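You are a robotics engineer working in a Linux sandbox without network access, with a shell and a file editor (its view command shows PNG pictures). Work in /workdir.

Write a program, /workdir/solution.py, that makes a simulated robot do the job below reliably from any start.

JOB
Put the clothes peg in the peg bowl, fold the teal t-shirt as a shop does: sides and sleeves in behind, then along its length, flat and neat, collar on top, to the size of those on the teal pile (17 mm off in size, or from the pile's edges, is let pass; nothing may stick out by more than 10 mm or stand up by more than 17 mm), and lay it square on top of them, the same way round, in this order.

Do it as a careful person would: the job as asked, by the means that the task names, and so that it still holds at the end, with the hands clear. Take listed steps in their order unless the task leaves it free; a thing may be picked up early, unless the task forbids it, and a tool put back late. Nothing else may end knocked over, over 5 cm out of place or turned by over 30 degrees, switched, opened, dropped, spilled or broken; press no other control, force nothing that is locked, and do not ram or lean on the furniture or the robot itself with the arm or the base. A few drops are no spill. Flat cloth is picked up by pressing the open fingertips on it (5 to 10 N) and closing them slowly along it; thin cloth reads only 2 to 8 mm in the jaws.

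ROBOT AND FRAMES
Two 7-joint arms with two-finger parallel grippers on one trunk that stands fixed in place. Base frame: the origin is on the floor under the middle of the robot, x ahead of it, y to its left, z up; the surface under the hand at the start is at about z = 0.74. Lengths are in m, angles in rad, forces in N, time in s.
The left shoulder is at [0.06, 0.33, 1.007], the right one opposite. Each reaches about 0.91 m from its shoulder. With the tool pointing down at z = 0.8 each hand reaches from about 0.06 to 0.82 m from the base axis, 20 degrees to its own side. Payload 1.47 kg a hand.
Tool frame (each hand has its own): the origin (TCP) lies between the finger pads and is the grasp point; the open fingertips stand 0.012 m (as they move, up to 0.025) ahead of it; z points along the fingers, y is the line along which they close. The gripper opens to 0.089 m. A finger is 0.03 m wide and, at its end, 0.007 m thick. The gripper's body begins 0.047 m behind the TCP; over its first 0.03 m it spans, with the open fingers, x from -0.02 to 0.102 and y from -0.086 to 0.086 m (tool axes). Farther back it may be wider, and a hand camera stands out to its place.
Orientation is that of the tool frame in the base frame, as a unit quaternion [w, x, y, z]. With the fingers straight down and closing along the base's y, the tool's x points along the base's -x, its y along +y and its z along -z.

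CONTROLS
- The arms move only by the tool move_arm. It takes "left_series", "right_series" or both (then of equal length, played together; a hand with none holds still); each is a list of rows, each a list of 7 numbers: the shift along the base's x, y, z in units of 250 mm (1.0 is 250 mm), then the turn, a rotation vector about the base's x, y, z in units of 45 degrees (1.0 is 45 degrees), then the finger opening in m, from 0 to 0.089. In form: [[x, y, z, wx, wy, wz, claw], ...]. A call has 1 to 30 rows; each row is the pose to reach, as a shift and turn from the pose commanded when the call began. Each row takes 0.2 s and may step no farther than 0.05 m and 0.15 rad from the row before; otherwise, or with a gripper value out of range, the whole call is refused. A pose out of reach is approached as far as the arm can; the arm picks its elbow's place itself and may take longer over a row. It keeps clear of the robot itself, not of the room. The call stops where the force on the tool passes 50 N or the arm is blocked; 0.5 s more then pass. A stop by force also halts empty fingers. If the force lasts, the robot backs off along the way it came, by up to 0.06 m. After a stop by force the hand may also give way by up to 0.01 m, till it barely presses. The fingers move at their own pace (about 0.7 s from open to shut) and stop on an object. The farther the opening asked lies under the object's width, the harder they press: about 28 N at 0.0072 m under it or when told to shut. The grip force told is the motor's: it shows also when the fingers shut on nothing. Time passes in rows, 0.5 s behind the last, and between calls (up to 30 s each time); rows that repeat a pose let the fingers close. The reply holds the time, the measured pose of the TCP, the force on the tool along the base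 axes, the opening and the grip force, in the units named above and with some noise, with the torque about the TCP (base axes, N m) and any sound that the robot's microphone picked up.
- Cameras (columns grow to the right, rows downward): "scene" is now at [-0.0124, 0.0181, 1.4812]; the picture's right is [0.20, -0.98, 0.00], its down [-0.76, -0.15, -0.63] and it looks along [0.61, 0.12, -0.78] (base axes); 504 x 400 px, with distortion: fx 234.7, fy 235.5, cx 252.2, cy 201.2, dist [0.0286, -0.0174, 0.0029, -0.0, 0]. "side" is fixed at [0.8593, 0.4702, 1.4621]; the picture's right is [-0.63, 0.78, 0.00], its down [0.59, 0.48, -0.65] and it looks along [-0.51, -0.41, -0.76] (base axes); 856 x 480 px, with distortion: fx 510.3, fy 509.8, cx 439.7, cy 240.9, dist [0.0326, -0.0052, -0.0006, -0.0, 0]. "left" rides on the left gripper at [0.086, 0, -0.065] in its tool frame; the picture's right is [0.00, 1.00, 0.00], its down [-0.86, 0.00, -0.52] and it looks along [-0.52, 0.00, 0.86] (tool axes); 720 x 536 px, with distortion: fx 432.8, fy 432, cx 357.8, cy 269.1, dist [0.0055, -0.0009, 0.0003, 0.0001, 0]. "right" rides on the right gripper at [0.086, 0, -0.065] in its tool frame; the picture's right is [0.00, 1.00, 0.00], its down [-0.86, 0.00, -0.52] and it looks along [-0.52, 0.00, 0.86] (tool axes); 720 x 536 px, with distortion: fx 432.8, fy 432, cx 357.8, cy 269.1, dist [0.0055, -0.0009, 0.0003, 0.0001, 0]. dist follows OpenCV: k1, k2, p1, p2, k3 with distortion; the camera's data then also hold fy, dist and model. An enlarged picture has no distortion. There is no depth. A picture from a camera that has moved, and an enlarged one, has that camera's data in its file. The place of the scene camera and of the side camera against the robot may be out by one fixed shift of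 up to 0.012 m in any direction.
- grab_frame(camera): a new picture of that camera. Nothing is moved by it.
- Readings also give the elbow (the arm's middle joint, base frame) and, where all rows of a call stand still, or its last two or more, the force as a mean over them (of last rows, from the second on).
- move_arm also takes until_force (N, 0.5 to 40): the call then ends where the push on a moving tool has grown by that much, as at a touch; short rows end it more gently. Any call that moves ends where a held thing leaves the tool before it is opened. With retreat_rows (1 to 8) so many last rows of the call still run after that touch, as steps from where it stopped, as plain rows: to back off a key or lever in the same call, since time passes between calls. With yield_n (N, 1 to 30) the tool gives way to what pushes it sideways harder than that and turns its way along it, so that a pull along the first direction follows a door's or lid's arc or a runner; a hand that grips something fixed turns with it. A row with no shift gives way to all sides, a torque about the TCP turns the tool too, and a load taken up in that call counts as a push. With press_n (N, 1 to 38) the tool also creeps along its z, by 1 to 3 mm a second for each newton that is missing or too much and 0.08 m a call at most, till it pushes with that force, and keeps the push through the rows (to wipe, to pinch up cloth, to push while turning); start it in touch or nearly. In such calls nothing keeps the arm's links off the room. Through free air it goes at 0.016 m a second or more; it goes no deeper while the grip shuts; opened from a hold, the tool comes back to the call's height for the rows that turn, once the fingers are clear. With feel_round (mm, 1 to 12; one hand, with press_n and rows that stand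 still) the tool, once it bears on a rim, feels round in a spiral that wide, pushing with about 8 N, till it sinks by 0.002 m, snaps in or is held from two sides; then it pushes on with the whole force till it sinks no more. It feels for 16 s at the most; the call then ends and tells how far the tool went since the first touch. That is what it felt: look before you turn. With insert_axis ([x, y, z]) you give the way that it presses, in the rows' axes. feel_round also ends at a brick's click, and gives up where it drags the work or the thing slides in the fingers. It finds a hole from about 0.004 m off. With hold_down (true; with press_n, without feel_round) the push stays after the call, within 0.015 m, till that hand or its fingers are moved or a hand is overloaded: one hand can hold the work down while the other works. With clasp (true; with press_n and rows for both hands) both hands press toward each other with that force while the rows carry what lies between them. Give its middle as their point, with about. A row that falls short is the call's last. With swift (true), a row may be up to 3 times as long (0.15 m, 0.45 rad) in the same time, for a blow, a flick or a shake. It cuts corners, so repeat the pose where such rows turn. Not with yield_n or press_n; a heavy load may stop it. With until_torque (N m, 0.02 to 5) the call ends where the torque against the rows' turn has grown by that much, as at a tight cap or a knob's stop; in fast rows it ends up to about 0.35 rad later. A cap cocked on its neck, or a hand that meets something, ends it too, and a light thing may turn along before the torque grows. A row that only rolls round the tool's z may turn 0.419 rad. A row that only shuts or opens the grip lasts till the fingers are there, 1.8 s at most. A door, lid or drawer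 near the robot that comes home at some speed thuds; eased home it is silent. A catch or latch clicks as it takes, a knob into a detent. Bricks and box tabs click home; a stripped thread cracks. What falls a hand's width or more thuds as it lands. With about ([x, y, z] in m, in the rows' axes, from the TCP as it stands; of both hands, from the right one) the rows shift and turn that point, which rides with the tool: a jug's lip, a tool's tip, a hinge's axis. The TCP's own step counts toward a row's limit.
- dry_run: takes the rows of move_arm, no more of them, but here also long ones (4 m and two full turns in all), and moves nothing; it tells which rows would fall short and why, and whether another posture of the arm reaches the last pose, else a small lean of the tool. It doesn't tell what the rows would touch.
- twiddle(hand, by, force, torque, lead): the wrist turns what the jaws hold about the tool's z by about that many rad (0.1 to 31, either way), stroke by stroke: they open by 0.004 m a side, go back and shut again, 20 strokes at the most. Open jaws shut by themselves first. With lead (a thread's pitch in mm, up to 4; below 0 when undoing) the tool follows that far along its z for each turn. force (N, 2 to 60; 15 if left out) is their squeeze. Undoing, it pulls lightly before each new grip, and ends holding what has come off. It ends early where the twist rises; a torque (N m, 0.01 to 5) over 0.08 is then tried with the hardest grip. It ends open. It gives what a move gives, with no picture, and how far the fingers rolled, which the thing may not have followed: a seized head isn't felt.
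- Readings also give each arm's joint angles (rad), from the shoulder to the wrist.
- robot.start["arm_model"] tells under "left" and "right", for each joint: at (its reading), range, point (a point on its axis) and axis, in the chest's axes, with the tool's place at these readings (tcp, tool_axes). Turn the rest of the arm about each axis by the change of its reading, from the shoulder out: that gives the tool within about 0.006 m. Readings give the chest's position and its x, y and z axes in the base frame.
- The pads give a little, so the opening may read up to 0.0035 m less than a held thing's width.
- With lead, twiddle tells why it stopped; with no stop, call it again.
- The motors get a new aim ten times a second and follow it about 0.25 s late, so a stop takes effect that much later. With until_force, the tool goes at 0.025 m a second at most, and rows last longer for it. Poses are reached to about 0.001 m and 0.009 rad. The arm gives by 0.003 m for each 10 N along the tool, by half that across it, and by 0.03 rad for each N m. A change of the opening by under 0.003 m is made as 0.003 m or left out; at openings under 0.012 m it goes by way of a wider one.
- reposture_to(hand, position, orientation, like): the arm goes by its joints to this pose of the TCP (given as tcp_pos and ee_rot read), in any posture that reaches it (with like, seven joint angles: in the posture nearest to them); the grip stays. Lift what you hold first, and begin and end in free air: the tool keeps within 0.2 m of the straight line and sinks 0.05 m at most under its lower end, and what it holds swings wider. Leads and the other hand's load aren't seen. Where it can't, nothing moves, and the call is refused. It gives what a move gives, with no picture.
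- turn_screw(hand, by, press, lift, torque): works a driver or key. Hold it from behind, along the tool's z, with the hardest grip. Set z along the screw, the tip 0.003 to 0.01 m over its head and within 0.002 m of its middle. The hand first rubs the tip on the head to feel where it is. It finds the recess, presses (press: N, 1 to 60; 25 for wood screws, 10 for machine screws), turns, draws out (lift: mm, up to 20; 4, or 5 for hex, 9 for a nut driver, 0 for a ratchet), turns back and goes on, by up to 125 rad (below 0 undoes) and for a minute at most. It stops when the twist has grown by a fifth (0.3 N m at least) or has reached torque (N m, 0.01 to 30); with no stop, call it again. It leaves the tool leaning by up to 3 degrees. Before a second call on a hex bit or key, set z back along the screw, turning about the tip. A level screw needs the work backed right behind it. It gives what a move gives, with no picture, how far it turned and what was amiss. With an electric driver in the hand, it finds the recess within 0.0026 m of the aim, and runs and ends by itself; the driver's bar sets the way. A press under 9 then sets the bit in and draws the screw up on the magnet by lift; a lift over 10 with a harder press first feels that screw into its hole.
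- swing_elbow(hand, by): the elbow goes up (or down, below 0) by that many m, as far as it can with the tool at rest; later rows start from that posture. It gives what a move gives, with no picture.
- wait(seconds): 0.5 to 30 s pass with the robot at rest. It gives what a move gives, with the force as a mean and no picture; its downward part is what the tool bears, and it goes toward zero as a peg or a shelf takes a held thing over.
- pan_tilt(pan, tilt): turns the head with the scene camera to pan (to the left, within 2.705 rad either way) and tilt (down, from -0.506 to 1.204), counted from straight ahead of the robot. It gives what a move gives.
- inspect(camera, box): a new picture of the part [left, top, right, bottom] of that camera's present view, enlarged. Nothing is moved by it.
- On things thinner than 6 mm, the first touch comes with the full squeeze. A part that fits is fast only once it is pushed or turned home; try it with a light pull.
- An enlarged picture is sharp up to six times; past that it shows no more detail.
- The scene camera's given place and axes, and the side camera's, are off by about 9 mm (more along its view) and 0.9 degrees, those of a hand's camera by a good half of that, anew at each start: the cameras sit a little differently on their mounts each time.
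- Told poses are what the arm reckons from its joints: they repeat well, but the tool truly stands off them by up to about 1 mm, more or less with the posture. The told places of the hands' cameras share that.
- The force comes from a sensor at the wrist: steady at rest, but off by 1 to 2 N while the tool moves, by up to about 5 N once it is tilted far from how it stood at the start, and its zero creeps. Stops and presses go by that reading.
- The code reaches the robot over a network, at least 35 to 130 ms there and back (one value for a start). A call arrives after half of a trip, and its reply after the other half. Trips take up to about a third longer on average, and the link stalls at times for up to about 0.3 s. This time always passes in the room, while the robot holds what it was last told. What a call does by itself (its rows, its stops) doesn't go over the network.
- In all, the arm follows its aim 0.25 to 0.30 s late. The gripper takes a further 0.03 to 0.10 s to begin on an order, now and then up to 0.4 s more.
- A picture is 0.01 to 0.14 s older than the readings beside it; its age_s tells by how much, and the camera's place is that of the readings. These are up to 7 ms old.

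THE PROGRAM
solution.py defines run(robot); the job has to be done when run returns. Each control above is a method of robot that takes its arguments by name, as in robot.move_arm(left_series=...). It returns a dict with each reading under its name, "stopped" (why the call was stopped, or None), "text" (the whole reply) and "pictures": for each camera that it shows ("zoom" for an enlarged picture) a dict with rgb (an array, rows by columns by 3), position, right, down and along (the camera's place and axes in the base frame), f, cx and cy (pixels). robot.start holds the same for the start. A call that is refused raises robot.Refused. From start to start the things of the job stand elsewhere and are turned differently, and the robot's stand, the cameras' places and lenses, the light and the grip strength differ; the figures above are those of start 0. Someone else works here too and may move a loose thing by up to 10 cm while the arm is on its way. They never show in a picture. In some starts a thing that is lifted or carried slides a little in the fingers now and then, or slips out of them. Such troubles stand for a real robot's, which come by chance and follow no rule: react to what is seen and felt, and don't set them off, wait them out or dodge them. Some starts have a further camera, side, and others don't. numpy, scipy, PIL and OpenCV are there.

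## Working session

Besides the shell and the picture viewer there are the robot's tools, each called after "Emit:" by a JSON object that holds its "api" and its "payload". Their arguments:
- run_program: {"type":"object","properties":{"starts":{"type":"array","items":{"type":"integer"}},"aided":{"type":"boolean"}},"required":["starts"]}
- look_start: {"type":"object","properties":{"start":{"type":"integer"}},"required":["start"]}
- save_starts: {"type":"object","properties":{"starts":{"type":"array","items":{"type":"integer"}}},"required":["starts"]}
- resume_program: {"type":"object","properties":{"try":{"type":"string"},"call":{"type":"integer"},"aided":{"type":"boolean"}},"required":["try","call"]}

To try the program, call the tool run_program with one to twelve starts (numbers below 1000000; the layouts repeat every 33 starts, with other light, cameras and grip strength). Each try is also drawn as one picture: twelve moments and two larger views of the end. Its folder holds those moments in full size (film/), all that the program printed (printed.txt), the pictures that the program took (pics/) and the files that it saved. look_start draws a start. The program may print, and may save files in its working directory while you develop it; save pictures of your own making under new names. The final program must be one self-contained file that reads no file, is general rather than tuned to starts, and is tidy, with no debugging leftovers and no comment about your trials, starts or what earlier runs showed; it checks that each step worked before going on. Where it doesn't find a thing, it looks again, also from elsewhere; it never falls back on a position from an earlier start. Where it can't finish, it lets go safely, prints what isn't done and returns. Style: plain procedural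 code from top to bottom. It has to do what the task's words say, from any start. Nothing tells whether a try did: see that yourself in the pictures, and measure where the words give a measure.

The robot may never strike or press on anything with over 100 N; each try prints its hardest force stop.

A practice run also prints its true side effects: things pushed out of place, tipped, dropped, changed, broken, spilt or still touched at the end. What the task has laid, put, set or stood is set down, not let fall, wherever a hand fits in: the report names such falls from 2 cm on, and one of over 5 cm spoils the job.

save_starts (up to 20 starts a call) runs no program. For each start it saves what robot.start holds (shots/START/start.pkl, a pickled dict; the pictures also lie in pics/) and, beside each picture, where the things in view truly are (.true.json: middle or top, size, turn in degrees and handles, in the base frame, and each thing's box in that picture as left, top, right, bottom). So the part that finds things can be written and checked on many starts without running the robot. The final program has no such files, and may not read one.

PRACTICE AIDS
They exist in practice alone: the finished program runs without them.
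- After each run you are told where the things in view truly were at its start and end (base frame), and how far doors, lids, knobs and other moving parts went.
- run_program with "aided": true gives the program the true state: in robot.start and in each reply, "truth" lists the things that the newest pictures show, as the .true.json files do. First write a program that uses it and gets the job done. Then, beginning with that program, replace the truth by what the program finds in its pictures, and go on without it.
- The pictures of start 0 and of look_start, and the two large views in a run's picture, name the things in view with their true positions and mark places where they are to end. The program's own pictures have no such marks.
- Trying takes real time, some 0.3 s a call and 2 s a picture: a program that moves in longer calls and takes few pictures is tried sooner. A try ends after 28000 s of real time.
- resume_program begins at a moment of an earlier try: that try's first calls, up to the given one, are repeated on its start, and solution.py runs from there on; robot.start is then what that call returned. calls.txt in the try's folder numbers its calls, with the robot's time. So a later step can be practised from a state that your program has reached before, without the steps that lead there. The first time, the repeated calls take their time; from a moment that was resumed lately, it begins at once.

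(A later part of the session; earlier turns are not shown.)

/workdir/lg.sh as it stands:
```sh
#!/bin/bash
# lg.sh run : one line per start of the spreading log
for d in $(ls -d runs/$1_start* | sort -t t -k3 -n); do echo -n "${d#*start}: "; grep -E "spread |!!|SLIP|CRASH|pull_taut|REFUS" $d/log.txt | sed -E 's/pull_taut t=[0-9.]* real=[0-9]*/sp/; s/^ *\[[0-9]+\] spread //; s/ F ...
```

Emit:
{"api": "run_program", "payload": {"starts": [4,37,70,0,33,66,17,50,83,13,46,79], "aided": true}}

```text
start 4: the program ran to its end; ended at 592 s after 317 calls; force stops 0; side effects: none; picture: runs/051_start4/film.png
truly, at the start (base frame, m): clothes peg middle [0.471, 0.173, 0.746], turned -159.0 degrees; peg bowl middle [0.399, -0.182, 0.763], turned -86.0 degrees; teal t-shirt middle [0.593, 0.288, 0.766], its own corners (two of the hem, then the upper outer ends) [[0.611, 0.282, 0.741], [0.574, 0.338, 0.741], [0.551, 0.373, 0.745], [0.662, 0.217, 0.741]], the middle of its top edge [0.587, 0.402, 0.741], 24% lying open; folded teal t-shirt middle [0.628, -0.036, 0.771], turned -83.0 degrees; folded teal t-shirt middle [0.64, -0.027, 0.75], turned -86.0 degrees
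truly, at the end (base frame, m): clothes peg middle [0.396, -0.177, 0.752], turned 124.0 degrees; peg bowl middle [0.399, -0.182, 0.763], turned -86.0 degrees; teal t-shirt middle [0.544, -0.062, 0.808], its own corners (two of the hem, then the upper outer ends) [[0.642, -0.079, 0.791], [0.626, -0.057, 0.798], [0.505, -0.062, 0.783], [0.52, -0.054, 0.821]], the middle of its top edge [0.642, -0.091, 0.801], 16% lying open

start 37: the program ran to its end; ended at 467 s after 256 calls; force stops 0; side effects: none; picture: runs/051_start37/film.png
truly, at the start (base frame, m): clothes peg middle [0.471, 0.173, 0.746], turned -159.0 degrees; peg bowl middle [0.399, -0.182, 0.763], turned -86.0 degrees; teal t-shirt middle [0.593, 0.288, 0.766], its own corners (two of the hem, then the upper outer ends) [[0.611, 0.282, 0.741], [0.574, 0.338, 0.741], [0.551, 0.373, 0.745], [0.662, 0.217, 0.741]], the middle of its top edge [0.587, 0.402, 0.741], 24% lying open; folded teal t-shirt middle [0.628, -0.036, 0.771], turned -83.0 degrees; folded teal t-shirt middle [0.64, -0.027, 0.75], turned -86.0 degrees
truly, at the end (base frame, m): clothes peg middle [0.397, -0.18, 0.752], turned 124.0 degrees; peg bowl middle [0.399, -0.182, 0.763], turned -86.0 degrees; teal t-shirt middle [0.568, -0.052, 0.802], its own corners (two of the hem, then the upper outer ends) [[0.684, 0.014, 0.789], [0.644, -0.05, 0.785], [0.603, -0.04, 0.801], [0.592, -0.063, 0.812]], the middle of its top edge [0.671, -0.079, 0.783], 22% lying open

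start 70: the program ran to its end; ended at 454 s after 248 calls; force stops 0; side effects: none; picture: runs/051_start70/film.png
truly, at the start (base frame, m): clothes peg middle [0.471, 0.173, 0.746], turned -159.0 degrees; peg bowl middle [0.399, -0.183, 0.763], turned -86.0 degrees; teal t-shirt middle [0.593, 0.287, 0.766], its own corners (two of the hem, then the upper outer ends) [[0.611, 0.281, 0.741], [0.574, 0.337, 0.741], [0.551, 0.372, 0.745], [0.662, 0.217, 0.741]], the middle of its top edge [0.587, 0.402, 0.741], 24% lying open; folded teal t-shirt middle [0.628, -0.036, 0.771], turned -83.0 degrees; folded teal t-shirt middle [0.64, -0.027, 0.75], turned -86.0 degrees
truly, at the end (base frame, m): clothes peg middle [0.396, -0.178, 0.752], turned 123.0 degrees; peg bowl middle [0.399, -0.183, 0.763], turned -86.0 degrees; teal t-shirt middle [0.6, -0.035, 0.797], its own corners (two of the hem, then the upper outer ends) [[0.692, 0.062, 0.783], [0.725, -0.109, 0.794], [0.608, -0.007, 0.788], [0.623, -0.032, 0.791]], the middle of its top edge [0.7, -0.012, 0.795], 26% lying open

start 0: the program ran to its end; ended at 382 s after 225 calls; force stops 0; side effects: none; picture: runs/051_start0/film.png
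truly, at the start (base frame, m): clothes peg middle [0.443, 0.144, 0.746], turned 89.0 degrees; peg bowl middle [0.478, -0.068, 0.763], turned 86.0 degrees; teal t-shirt middle [0.709, 0.25, 0.766], its own corners (two of the hem, then the upper outer ends) [[0.725, 0.241, 0.741], [0.7, 0.303, 0.741], [0.684, 0.342, 0.745], [0.763, 0.167, 0.741]], the middle of its top edge [0.726, 0.364, 0.741], 24% lying open; folded teal t-shirt middle [0.713, -0.104, 0.771], turned -70.0 degrees; folded teal t-shirt middle [0.721, -0.095, 0.75], turned -72.0 degrees
truly, at the end (base frame, m): clothes peg middle [0.474, -0.065, 0.752], turned 137.0 degrees; peg bowl middle [0.478, -0.068, 0.763], turned 86.0 degrees; teal t-shirt middle [0.665, 0.311, 0.747], its own corners (two of the hem, then the upper outer ends) [[0.457, 0.328, 0.754], [0.518, 0.407, 0.75], [0.799, 0.387, 0.741], [0.727, 0.308, 0.77]], the middle of its top edge [0.859, 0.25, 0.743], 64% lying open

start 33: the program ran to its end; ended at 718 s after 396 calls; force stops 0; side effects: none; picture: runs/051_start33/film.png
truly, at the start (base frame, m): clothes peg middle [0.443, 0.144, 0.746], turned 89.0 degrees; peg bowl middle [0.478, -0.068, 0.763], turned 86.0 degrees; teal t-shirt middle [0.709, 0.25, 0.766], its own corners (two of the hem, then the upper outer ends) [[0.725, 0.241, 0.741], [0.7, 0.303, 0.741], [0.684, 0.342, 0.745], [0.763, 0.168, 0.741]], the middle of its top edge [0.726, 0.364, 0.741], 24% lying open; folded teal t-shirt middle [0.713, -0.103, 0.771], turned -70.0 degrees; folded teal t-shirt middle [0.721, -0.094, 0.75], turned -72.0 degrees
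truly, at the end (base frame, m): clothes peg middle [0.475, -0.065, 0.752], turned 136.0 degrees; peg bowl middle [0.478, -0.068, 0.763], turned 86.0 degrees; teal t-shirt middle [0.74, -0.167, 0.779], its own corners (two of the hem, then the upper outer ends) [[0.604, -0.031, 0.767], [0.778, 0.004, 0.787], [0.741, -0.124, 0.783], [0.791, -0.235, 0.769]], the middle of its top edge [0.87, -0.233, 0.772], 39% lying open

start 66: the program ran to its end; ended at 481 s after 267 calls; force stops 0; side effects: none; picture: runs/051_start66/film.png
truly, at the start (base frame, m): clothes peg middle [0.443, 0.144, 0.746], turned 89.0 degrees; peg bowl middle [0.478, -0.068, 0.763], turned 86.0 degrees; teal t-shirt middle [0.709, 0.25, 0.766], its own corners (two of the hem, then the upper outer ends) [[0.725, 0.241, 0.741], [0.7, 0.303, 0.741], [0.684, 0.342, 0.745], [0.763, 0.167, 0.741]], the middle of its top edge [0.726, 0.364, 0.741], 24% lying open
truly, at the end (base frame, m): clothes peg middle [0.475, -0.063, 0.752], turned 137.0 degrees; peg bowl middle [0.478, -0.068, 0.763], turned 86.0 degrees; teal t-shirt middle [0.654, 0.244, 0.744], its own corners (two of the hem, then the upper outer ends) [[0.405, 0.153, 0.752], [0.481, 0.433, 0.751], [0.811, 0.44, 0.751], [0.712, 0.007, 0.753]], the middle of its top edge [0.85, 0.194, 0.742], 96% lying open; folded teal t-shirt middle [0.713, -0.104, 0.771], turned -70.0 degrees; folded teal t-shirt middle [0.721, -0.095, 0.75], turned -72.0 degrees

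start 17: the program ran to its end; ended at 455 s after 250 calls; force stops 0; side effects: none; picture: runs/051_start17/film.png
truly, at the start (base frame, m): clothes peg middle [0.338, 0.175, 0.746], turned -139.0 degrees; peg bowl middle [0.344, -0.081, 0.763], turned -94.0 degrees; teal t-shirt middle [0.571, 0.261, 0.766], its own corners (two of the hem, then the upper outer ends) [[0.587, 0.251, 0.741], [0.565, 0.314, 0.741], [0.551, 0.354, 0.745], [0.62, 0.175, 0.741]], the middle of its top edge [0.594, 0.373, 0.741], 23% lying open; folded teal t-shirt middle [0.625, -0.022, 0.771], turned -103.0 degrees; folded teal t-shirt middle [0.634, -0.023, 0.75], turned -106.0 degrees
truly, at the end (base frame, m): clothes peg middle [0.34, -0.084, 0.752], turned -139.0 degrees; peg bowl middle [0.344, -0.081, 0.763], turned -94.0 degrees; teal t-shirt middle [0.59, -0.012, 0.797], its own corners (two of the hem, then the upper outer ends) [[0.734, 0.05, 0.791], [0.664, -0.061, 0.786], [0.582, 0.021, 0.788], [0.622, 0.003, 0.796]], the middle of its top edge [0.696, -0.047, 0.783], 26% lying open; tool pack middle [0.41, -0.875, 0.752], turned -2.0 degrees

start 50: the program ran to its end; ended at 525 s after 289 calls; force stops 0; side effects: none; picture: runs/051_start50/film.png
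truly, at the start (base frame, m): clothes peg middle [0.338, 0.175, 0.746], turned -139.0 degrees; peg bowl middle [0.344, -0.081, 0.763], turned -94.0 degrees; teal t-shirt middle [0.571, 0.261, 0.766], its own corners (two of the hem, then the upper outer ends) [[0.587, 0.251, 0.741], [0.565, 0.314, 0.741], [0.551, 0.354, 0.745], [0.62, 0.175, 0.741]], the middle of its top edge [0.594, 0.373, 0.741], 23% lying open; folded teal t-shirt middle [0.625, -0.022, 0.771], turned -103.0 degrees; folded teal t-shirt middle [0.634, -0.023, 0.75], turned -106.0 degrees
truly, at the end (base frame, m): clothes peg middle [0.343, -0.083, 0.752], turned -139.0 degrees; peg bowl middle [0.344, -0.081, 0.763], turned -94.0 degrees; teal t-shirt middle [0.563, -0.017, 0.805], its own corners (two of the hem, then the upper outer ends) [[0.696, -0.019, 0.784], [0.575, -0.078, 0.791], [0.536, -0.025, 0.795], [0.573, 0.01, 0.808]], the middle of its top edge [0.66, -0.072, 0.783], 21% lying open; tool pack middle [0.41, -0.875, 0.752], turned -2.0 degrees

start 83: the program ran to its end; ended at 562 s after 303 calls; force stops 0; side effects: none; picture: runs/051_start83/film.png
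truly, at the start (base frame, m): clothes peg middle [0.338, 0.175, 0.746], turned -139.0 degrees; peg bowl middle [0.344, -0.081, 0.763], turned -94.0 degrees; teal t-shirt middle [0.571, 0.261, 0.766], its own corners (two of the hem, then the upper outer ends) [[0.587, 0.251, 0.741], [0.565, 0.314, 0.741], [0.551, 0.354, 0.745], [0.62, 0.175, 0.741]], the middle of its top edge [0.594, 0.373, 0.741], 23% lying open; folded teal t-shirt middle [0.625, -0.022, 0.771], turned -103.0 degrees; folded teal t-shirt middle [0.634, -0.023, 0.75], turned -106.0 degrees
truly, at the end (base frame, m): clothes peg middle [0.342, -0.081, 0.752], turned -138.0 degrees; peg bowl middle [0.344, -0.081, 0.763], turned -94.0 degrees; teal t-shirt middle [0.426, 0.296, 0.755], its own corners (two of the hem, then the upper outer ends) [[0.352, 0.09, 0.743], [0.526, 0.255, 0.742], [0.452, 0.523, 0.742], [0.399, 0.276, 0.741]], the middle of its top edge [0.477, 0.383, 0.746], 36% lying open; folded teal t-shirt middle [0.625, -0.022, 0.771], turned -103.0 degrees; folded teal t-shirt middle [0.634, -0.023, 0.75], turned -106.0 degrees; tool pack middle [0.41, -0.875, 0.752], turned -2.0 degrees

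start 13: the program ran to its end; ended at 484 s after 263 calls; force stops 0; side effects: none; picture: runs/051_start13/film.png
truly, at the start (base frame, m): clothes peg middle [0.406, 0.039, 0.746], turned -83.0 degrees; peg bowl middle [0.34, -0.184, 0.763], turned 71.0 degrees; teal t-shirt middle [0.569, 0.187, 0.766], its own corners (two of the hem, then the upper outer ends) [[0.584, 0.176, 0.741], [0.566, 0.24, 0.741], [0.554, 0.281, 0.745], [0.614, 0.099, 0.741]], the middle of its top edge [0.598, 0.298, 0.741], 23% lying open; folded teal t-shirt middle [0.595, -0.239, 0.771], turned -79.0 degrees; folded teal t-shirt middle [0.606, -0.226, 0.75], turned -82.0 degrees
truly, at the end (base frame, m): clothes peg middle [0.34, -0.185, 0.752], turned -62.0 degrees; peg bowl middle [0.34, -0.184, 0.763], turned 71.0 degrees; teal t-shirt middle [0.563, -0.25, 0.797], its own corners (two of the hem, then the upper outer ends) [[0.676, -0.183, 0.787], [0.67, -0.237, 0.79], [0.558, -0.242, 0.787], [0.552, -0.311, 0.8]], the middle of its top edge [0.676, -0.222, 0.802], 24% lying open

start 46: the program ran to its end; ended at 528 s after 290 calls; force stops 0; side effects: none; picture: runs/051_start46/film.png
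truly, at the start (base frame, m): clothes peg middle [0.406, 0.039, 0.746], turned -83.0 degrees; peg bowl middle [0.34, -0.184, 0.763], turned 71.0 degrees; teal t-shirt middle [0.569, 0.187, 0.766], its own corners (two of the hem, then the upper outer ends) [[0.584, 0.176, 0.741], [0.566, 0.24, 0.741], [0.554, 0.28, 0.745], [0.614, 0.099, 0.741]], the middle of its top edge [0.598, 0.298, 0.741], 23% lying open; folded teal t-shirt middle [0.595, -0.239, 0.771], turned -79.0 degrees; folded teal t-shirt middle [0.606, -0.227, 0.75], turned -82.0 degrees
truly, at the end (base frame, m): clothes peg middle [0.341, -0.185, 0.752], turned -61.0 degrees; peg bowl middle [0.34, -0.184, 0.763], turned 71.0 degrees; teal t-shirt middle [0.541, -0.249, 0.801], its own corners (two of the hem, then the upper outer ends) [[0.598, -0.21, 0.783], [0.651, -0.253, 0.79], [0.566, -0.271, 0.786], [0.576, -0.243, 0.81]], the middle of its top edge [0.627, -0.189, 0.784], 22% lying open

start 79: the program ran to its end; ended at 470 s after 275 calls; force stops 0; side effects: none; picture: runs/051_start79/film.png
truly, at the start (base frame, m): clothes peg middle [0.406, 0.039, 0.746], turned -83.0 degrees; peg bowl middle [0.34, -0.184, 0.763], turned 71.0 degrees; teal t-shirt middle [0.569, 0.187, 0.766], its own corners (two of the hem, then the upper outer ends) [[0.584, 0.176, 0.741], [0.566, 0.24, 0.741], [0.554, 0.28, 0.745], [0.614, 0.099, 0.741]], the middle of its top edge [0.598, 0.298, 0.741], 23% lying open; folded teal t-shirt middle [0.595, -0.239, 0.771], turned -79.0 degrees; folded teal t-shirt middle [0.606, -0.227, 0.75], turned -82.0 degrees
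truly, at the end (base frame, m): clothes peg middle [0.341, -0.184, 0.752], turned -62.0 degrees; peg bowl middle [0.34, -0.184, 0.763], turned 71.0 degrees; teal t-shirt middle [0.548, 0.164, 0.744], its own corners (two of the hem, then the upper outer ends) [[0.306, 0.056, 0.756], [0.367, 0.354, 0.749], [0.692, 0.377, 0.748], [0.616, -0.08, 0.755]], the middle of its top edge [0.747, 0.124, 0.743], 97% lying open
```

```bash
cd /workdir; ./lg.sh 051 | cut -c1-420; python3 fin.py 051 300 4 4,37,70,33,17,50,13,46
```

```text
0: None 0;string 1;sp 0.475;ends 1;sp 0.46;ends 2 0.0246;sp 0.29;hem 1 0.0104;sp 0.305;hem 2 0.0011;SLIP fold_side 0.0301 0.0301;CRASH File "solution.py", line 1376, in run | File "solution.py", line;

4: None 0;string 1;sp 0.475;ends 1;sp 0.475;ends 2 0.0268;sp 0.3;hem 1 0.0052;sp 0.29;hem 2 0.0047;sp 0.3;hem 3 0.0001;

13: None 0;string 1;sp 0.475;ends 1 0.0298;sp 0.3;hem 1 0.001;sp 0.305;hem 2 0.0;

17: None 0;string 1;sp 0.445;ends 1 0.0321;sp 0.28;hem 1 0.0082;sp 0.305;hem 2 0.0003;

33: None 0;string 1;sp 0.49;ends 1;sp 0.475;ends 2 0.0258;sp 0.305;SLIP lay_by_hem 0.0027 0.0012;string 1;sp 0.49;ends 1;sp 0.475;ends 2 0.028;sp 0.3;hem 1 0.0002;sp 0.29;hem 2 0.0003;!!628 move_arm None l [0.879, 0.195, 0.779] F[1.8, ;

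37: None 0;string 1;sp 0.445;ends 1 0.0278;sp 0.29;hem 1 0.0034;sp 0.305;hem 2 0.001;

46: None 0;string 1;sp 0.475;ends 1;sp 0.445;ends 2 0.0327;sp 0.305;hem 1 0.004;sp 0.3;hem 2 0.0;

50: REFUSED reposture_to it found no way there; nothing moved;REFUSED reposture_to it found no way there; nothing moved;None 0;string 1;sp 0.46;ends 1 0.0353;sp 0.3;hem 1 0.0053;sp 0.305;hem 2 0.0058;sp 0.305;hem 3 0.0006;

66: None 0;string 1;sp 0.43;ends 1;sp 0.445;ends 2 0.0332;sp 0.29;hem 1 0.0099;sp 0.27;hem 2 0.0068;sp 0.26;hem 3 0.0078;string 4;sp 0.475;ends 1 0.0352;sp 0.29;CRASH File "solution.py", line 1376, in run | File "solution.py", line;

70: None 0;string 1;sp 0.475;ends 1 0.0309;sp 0.3;hem 1 0.0;sp 0.305;hem 2 0.0001;

79: None 0;string 1;sp 0.46;ends 1;sp 0.475;ends 2 0.0333;sp 0.28;hem 1 0.0095;sp 0.3;hem 2 0.0042;sp 0.3;hem 3 0.0037;string 4;sp 0.475;ends 1 0.0302;sp 0.29;CRASH File "solution.py", line 1376, in run | File "solution.py", line;

83: None 0;string 1;sp 0.49;ends 1 0.0258;sp 0.305;hem 1 0.0;sp 0.305;!!261 move_arm stopped in row 23 (right hand): the ;SLIP lay_by_hem 0.0032 0.0;string 2;SLIP lay_by_ends 0.0023 0.0301;string 1;sp 0.505;ends 1;sp 0.4;ends 2 0.0207;SLIP lay_by_hem 0.0887 0.0301;None 1;CRASH File "solution.py", line 1376, in run | File "solution.py", line;
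```

View /workdir/v/a.png

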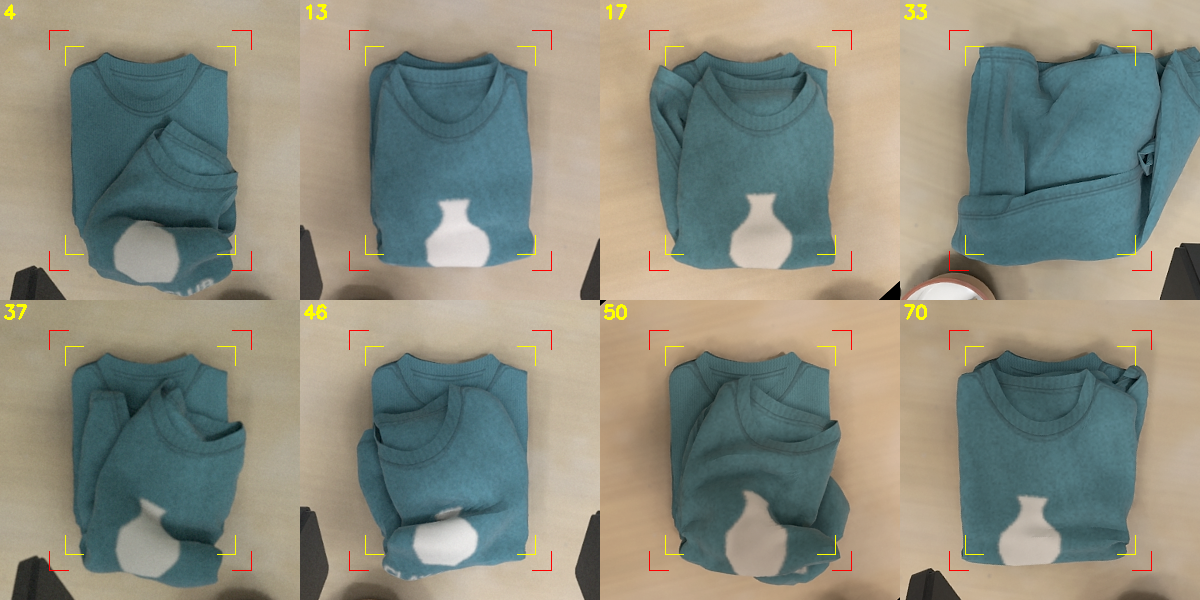

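```bash
cd /workdir && wc -l src/*.py dev/*.py
```

```text
  305 src/a_base.py
  149 src/b_see.py
   44 src/c_calib.py
  263 src/d_cloth.py
  194 src/e_peg.py
  167 src/f_unfold.py
  169 src/g_fold.py
   90 dev/dbg.py
   15 dev/e1.py
   17 dev/e2.py
    6 dev/e3.py
   13 dev/e4.py
   24 dev/e5.py
   13 dev/e6.py
   17 dev/lay.py
  173 dev/lib0.py
   17 dev/x1.py
   13 dev/x2.py
   31 dev/x3.py
    6 dev/x4.py
   31 dev/x5.py
   10 dev/x6.py
    8 dev/x7.py
    6 dev/x8.py
 1781 total
```

```bash
cd /workdir && cat src/a_base.py
```

```text
"""Put the clothes peg in its bowl, fold the teal t-shirt and lay it on the pile.

Lengths are in metres, angles in degrees. A heading is a direction on the table, counted from +x toward +y.
"""
from types import SimpleNamespace

import cv2
import numpy as np
from scipy import ndimage
from scipy.optimize import least_squares
from scipy.spatial import cKDTree
from scipy.spatial.transform import Rotation

HANDS = ("left", "right")
SIDE = {"left": 1, "right": -1}
SHOULDER = {hand: np.array([0.06, 0.33 * SIDE[hand], 1.007]) for hand in HANDS}
WRIST_AT = 0.247                            # wrist behind the TCP
WRIST_NEAR = (0.20, 0.26)                   # its least distance from the other and from its own shoulder
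WRIST_FAR = 0.628                           # its greatest distance from its own shoulder
GRIPPER_CORNERS = [(x, y * side, -0.075) for x, y in ((-0.025, 0.055), (0.105, 0.03)) for side in (1, -1)]
CAMERA_AT = np.array([0.086, 0.0, -0.065])  # hand camera in the tool frame
CAMERA_PITCH = 31.2
TIP = 0.024                                 # fingertips ahead of the TCP, jaws near shut
OPEN = 0.089
TABLE_Z = 0.74
UP = np.array([0.0, 0.0, 1.0])

PILE_HEIGHT, BOWL_HEIGHT, BOWL_RADIUS = 0.042, 0.044, 0.063
# The left half of the spread shirt as (along from the hem, across), with its sleeve and without.
SHIRT_SHAPE = [(0, 0.155), (0.255, 0.155), (0.24, 0.195), (0.33, 0.24), (0.395, 0.135), (0.435, 0.05)]
BODY_SHAPE = [(0, 0.155), (0.37, 0.15), (0.395, 0.135), (0.435, 0.05)]
NECK_SHAPE = (0, 0.03, 0.05, 0.062, 0.09), (-0.009, -0.007, 0, -0.012, -0.026)  # its top edge, from the middle out
HEM_WIDTH = 0.305
HALF_WIDTH, HEM_HALF_WIDTH = 0.087, 0.076

ME = SimpleNamespace(robot=None, now=None, claw=None, mount={}, wood={}, table=None, bowl=None, pile=None)


class Unfinished(Exception):
    """A step of the job that could not be done."""


# ---------------------------------------------------------------- geometry

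def toward(heading):
    return np.stack([np.cos(np.radians(heading)), np.sin(np.radians(heading))], -1)


def level(heading):
    return np.stack([np.cos(np.radians(heading)), np.sin(np.radians(heading)), np.zeros_like(heading)], -1)


def heading_of(vector):
    return float(np.degrees(np.arctan2(vector[1], vector[0])))


def wrap(angle, period=360):
    return (angle + period / 2) % period - period / 2


def length(vector):
    return np.linalg.norm(vector, axis=-1)


def at(xy, height):
    """The point that high above the table."""
    return np.insert(np.asarray(xy, float)[..., :2], 2, TABLE_Z + height, axis=-1)


def to_world(frame, points):
    """Frames are (x, y, heading); their own axes run along the heading and to its left."""
    axes = np.array([toward(frame[2]), toward(frame[2] + 90)])
    return np.asarray(points) @ axes + frame[:2]


def to_frame(frame, points):
    axes = np.array([toward(frame[2]), toward(frame[2] + 90)])
    return (np.asarray(points)[..., :2] - frame[:2]) @ axes.T


def spin(angle):
    return Rotation.from_rotvec(np.radians(angle)[..., None] * UP)


def swing(heading, angle):
    """The turn that swings hanging fingertips toward a heading."""
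    return Rotation.from_rotvec(np.radians(angle)[..., None] * level(heading - 90))


def down(yaw, pitch=0.0):
    """Fingers down, closing across yaw, with the camera on that side and the tips swung toward it."""
    return swing(yaw, pitch) * spin(yaw) * Rotation.from_euler("x", 180, degrees=True)


# ---------------------------------------------------------------- arms

def other(hand):
    return HANDS[hand == "left"]


def bearing(hand, point):
    return heading_of(np.asarray(point)[:2] - SHOULDER[hand][:2])


def distance(hand, point):
    return length(np.asarray(point)[..., :2] - SHOULDER[hand][:2])


def wrist_span(hand, tip, turn):
    """How far the arm has to stretch from shoulder to wrist, for one turn of the tool or many."""
    axis = turn.apply(UP)
    arm = tip - (WRIST_AT + TIP) * axis - SHOULDER[hand]
    along = np.sum(arm * axis, -1)
    return np.hypot(along, length(arm - along[..., None] * axis) - 0.076)


def leeway(points):
    """How far points are from the pile and the bowl, seen from above."""
    if ME.pile is None:
        return np.ones(points.shape[:-1])
    return np.minimum(outside(ME.pile, points) - 0.005, length(points[..., :2] - ME.bowl) - BOWL_RADIUS)


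def faults(hand, tip, turns):
    """For each turn of the tool: by how much the arm falls short, or wrist and gripper lack room."""
    wrists = tip - (WRIST_AT + TIP) * turns.apply(UP)
    lacks = [wrist_span(hand, tip, turns) - WRIST_FAR]
    lacks += [2 * (WRIST_NEAR[side == hand] - length(wrists - SHOULDER[side])) for side in HANDS]
    for corner in GRIPPER_CORNERS:
        points = tip + turns.apply(corner)
        lacks.append(3 * (TABLE_Z + 0.008 + BOWL_HEIGHT * (leeway(points) < 0.025) - points[:, 2]))
    return np.maximum(lacks, 0).sum(0)


def leaned(hand, tip, turn):
    """The tool's turn, leaned as little as lets the arm reach there with wrist and gripper clear of everything."""
    angles, offsets = np.mgrid[0:101:2, 0:360:15].reshape(2, -1)
    turns = swing(bearing(hand, tip) + offsets, angles) * turn
    cost = 3500 * faults(hand, tip, turns) + angles * (1 + 0.5 * np.abs(np.sin(np.radians(offsets))))
    return turns[int(cost.argmin())]


def easy_yaw(hand, point, yaw):
    """Of the two yaws with the same closing line, the one with the camera away from the shoulder."""
    heading = bearing(hand, point)
    return heading + wrap(yaw - heading, 180)


def command(name, **arguments):
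    reply = getattr(ME.robot, name)(**arguments)
    if "left_tcp_pos" in reply:
        ME.now = reply
    return reply


def turn_of(hand):
    w, x, y, z = ME.now[hand + "_ee_rot"]
    return Rotation.from_quat([x, y, z, w])


def tip_of(hand):
    return np.array(ME.now[hand + "_tcp_pos"]) + TIP * turn_of(hand).apply(UP)


def force_on(hand):
    return np.array(ME.now[hand + "_contact_force"])


def jaws(hand):
    return ME.now[hand + "_grip_width"]


def pose(tip=None, turn=None, claw=None):
    """A way point of the fingertips; what is left out stays as it was."""
    return tip, turn, claw


def rows_for(ways, step, turn_step):
    """Cut each hand's way points into equally many rows of (TCP, turn, opening)."""
    last = {hand: (tip_of(hand), turn_of(hand), ME.claw[hand]) for hand in ways}
    rows = {hand: [] for hand in ways}
    for index in range(max(map(len, ways.values()))):
        goal, count = {}, 1
        for hand, way in ways.items():
            given = way[min(index, len(way) - 1)]
            goal[hand] = [old if new is None else new for old, new in zip(last[hand], given)]
            angle = (goal[hand][1] * last[hand][1].inv()).magnitude()
            shift = length(goal[hand][0] - last[hand][0]) + TIP * angle
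            count = max(count, int(np.ceil(shift / step)), int(np.ceil(angle / turn_step)))
        for hand in ways:
            (tip0, turn0, _), (tip1, turn1, claw) = last[hand], goal[hand]
            rotation = (turn1 * turn0.inv()).as_rotvec()
            for part in np.arange(1, count + 1) / count:
                turn = Rotation.from_rotvec(rotation * part) * turn0
                rows[hand].append((tip0 + (tip1 - tip0) * part - TIP * turn.apply(UP), turn, claw))
        last = goal
    return rows


def move(ways, step=0.042, **options):
    """Run the fingertips of one or both hands through way points. True if they all arrive."""
    rows = rows_for(ways, step, 0.38 if options.get("swift") else 0.135)
    for first in range(0, len(next(iter(rows.values()))), 30):
        series = {}
        for hand in ways:
            origin, back = np.array(ME.now[hand + "_tcp_pos"]), turn_of(hand).inv()
            part = rows[hand][first:first + 30]
            series[hand + "_series"] = [
                [*map(float, (tcp - origin) / 0.25), *map(float, (turn * back).as_rotvec() / (np.pi / 4)), float(claw)]
                for tcp, turn, claw in part]
            ME.claw[hand] = part[-1][2]
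        reply = command("move_arm", **series, **options)
        if reply["stopped"] or "out of reach" in reply["text"]:
            return False
    return True


def travel(hand, tip, turn):
    """Go through free air to a pose, arriving with the elbow up and all joints far from their ends."""
    sign, heading = -SIDE[hand], bearing(hand, tip)
    roll = wrap(heading - heading_of((swing(heading, -lean_of(turn, heading)) * turn).apply([1, 0, 0])))
    like = [sign * np.radians(heading), 0.0, 0.0, 1.4, 0.0, 1.4, sign * np.radians(roll)]
    x, y, z, w = map(float, turn.as_quat())
    try:
        reply = command("reposture_to", hand=hand, position=[*map(float, tip - TIP * turn.apply(UP))],
                        orientation=[w, x, y, z], like=[*map(float, like)])
        if not reply["stopped"]:
            return True
    except ME.robot.Refused:
        pass
    return move({hand: [pose(tip, turn)]})


def lean_of(turn, heading):
    axis = turn.apply(UP)
    return np.degrees(np.arctan2(axis[:2] @ toward(heading), -axis[2]))


def parking(hand):
    return np.array([0.22, 0.60 * SIDE[hand]])


def park(hand):
    """Stand a hand beside the robot, out of the way and out of the head's view."""
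    travel(hand, at(parking(hand), 0.27), down(45 * SIDE[hand]))


# ---------------------------------------------------------------- pictures

def picture(camera):
    """A new picture, with a hand camera's place corrected for how it sits on its mount."""
    return remounted(camera, ME.robot.grab_frame(camera=camera)["pictures"][camera], ME.mount.get(camera, np.zeros(6)))


def remounted(camera, told, error):
    axes = np.array([told["right"], told["down"], told["along"]])
    lens = np.array([[told["f"], 0, told["cx"]], [0, told.get("fy", told["f"]), told["cy"]], [0, 0, 1]])
    return SimpleNamespace(camera=camera, told=told, rgb=told["rgb"], lens=lens,
                           dist=np.array(told.get("dist", np.zeros(5)), float),
                           place=np.array(told["position"]) + error[:3] @ axes,
                           axes=Rotation.from_rotvec(error[3:]).as_matrix().T @ axes)


def project(view, points):
    local = (np.asarray(points) - view.place) @ view.axes.T
    depth = np.maximum(local[..., 2], 1e-3)
    x, y = np.clip(local[..., 0] / depth, -1.6, 1.6), np.clip(local[..., 1] / depth, -1.6, 1.6)
    k1, k2, p1, p2, k3 = view.dist
    r2 = x * x + y * y
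    gain = 1 + r2 * (k1 + r2 * (k2 + r2 * k3))
    bent = np.stack([x * gain + 2 * p1 * x * y + p2 * (r2 + 2 * x * x),
                     y * gain + 2 * p2 * x * y + p1 * (r2 + 2 * y * y)], -1)
    return bent * np.diag(view.lens)[:2] + view.lens[:2, 2]


def rays(view, pixels):
    flat = cv2.undistortPoints(np.asarray(pixels, float).reshape(-1, 1, 2), view.lens, view.dist).reshape(-1, 2)
    return np.column_stack([flat, np.ones(len(flat))]) @ view.axes


def on_level(view, pixels, height):
    """Where pixels lie on a level that high above the table."""
    ray = rays(view, pixels)
    return (view.place + ray * (TABLE_Z + height - view.place[2]) / ray[:, 2:])[:, :2]


def look(hand, spot, yaw=None, height=0.48):
    """A picture from above a spot, the hand camera looking straight down if the arm reaches that."""
    yaw = bearing(hand, spot) if yaw is None else yaw
    heading = bearing(hand, spot)
    for slant in range(0, 50, 4):
        turn = swing(heading, slant) * down(yaw, CAMERA_PITCH)
        camera = at(spot, 0) - height * swing(heading, slant).apply(-UP)
        tip = camera + turn.apply(TIP * UP - CAMERA_AT)
        if wrist_span(hand, tip, turn) <= WRIST_FAR:
            break
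    travel(hand, tip, turn)
    if ME.claw[hand] < OPEN:
        move({hand: [pose(claw=OPEN)]})
    return picture(hand)


def begin(robot):
    ME.robot, ME.now, ME.mount, ME.wood, ME.pile = robot, robot.start, {}, {}, None
    ME.claw = {hand: jaws(hand) for hand in HANDS}
```

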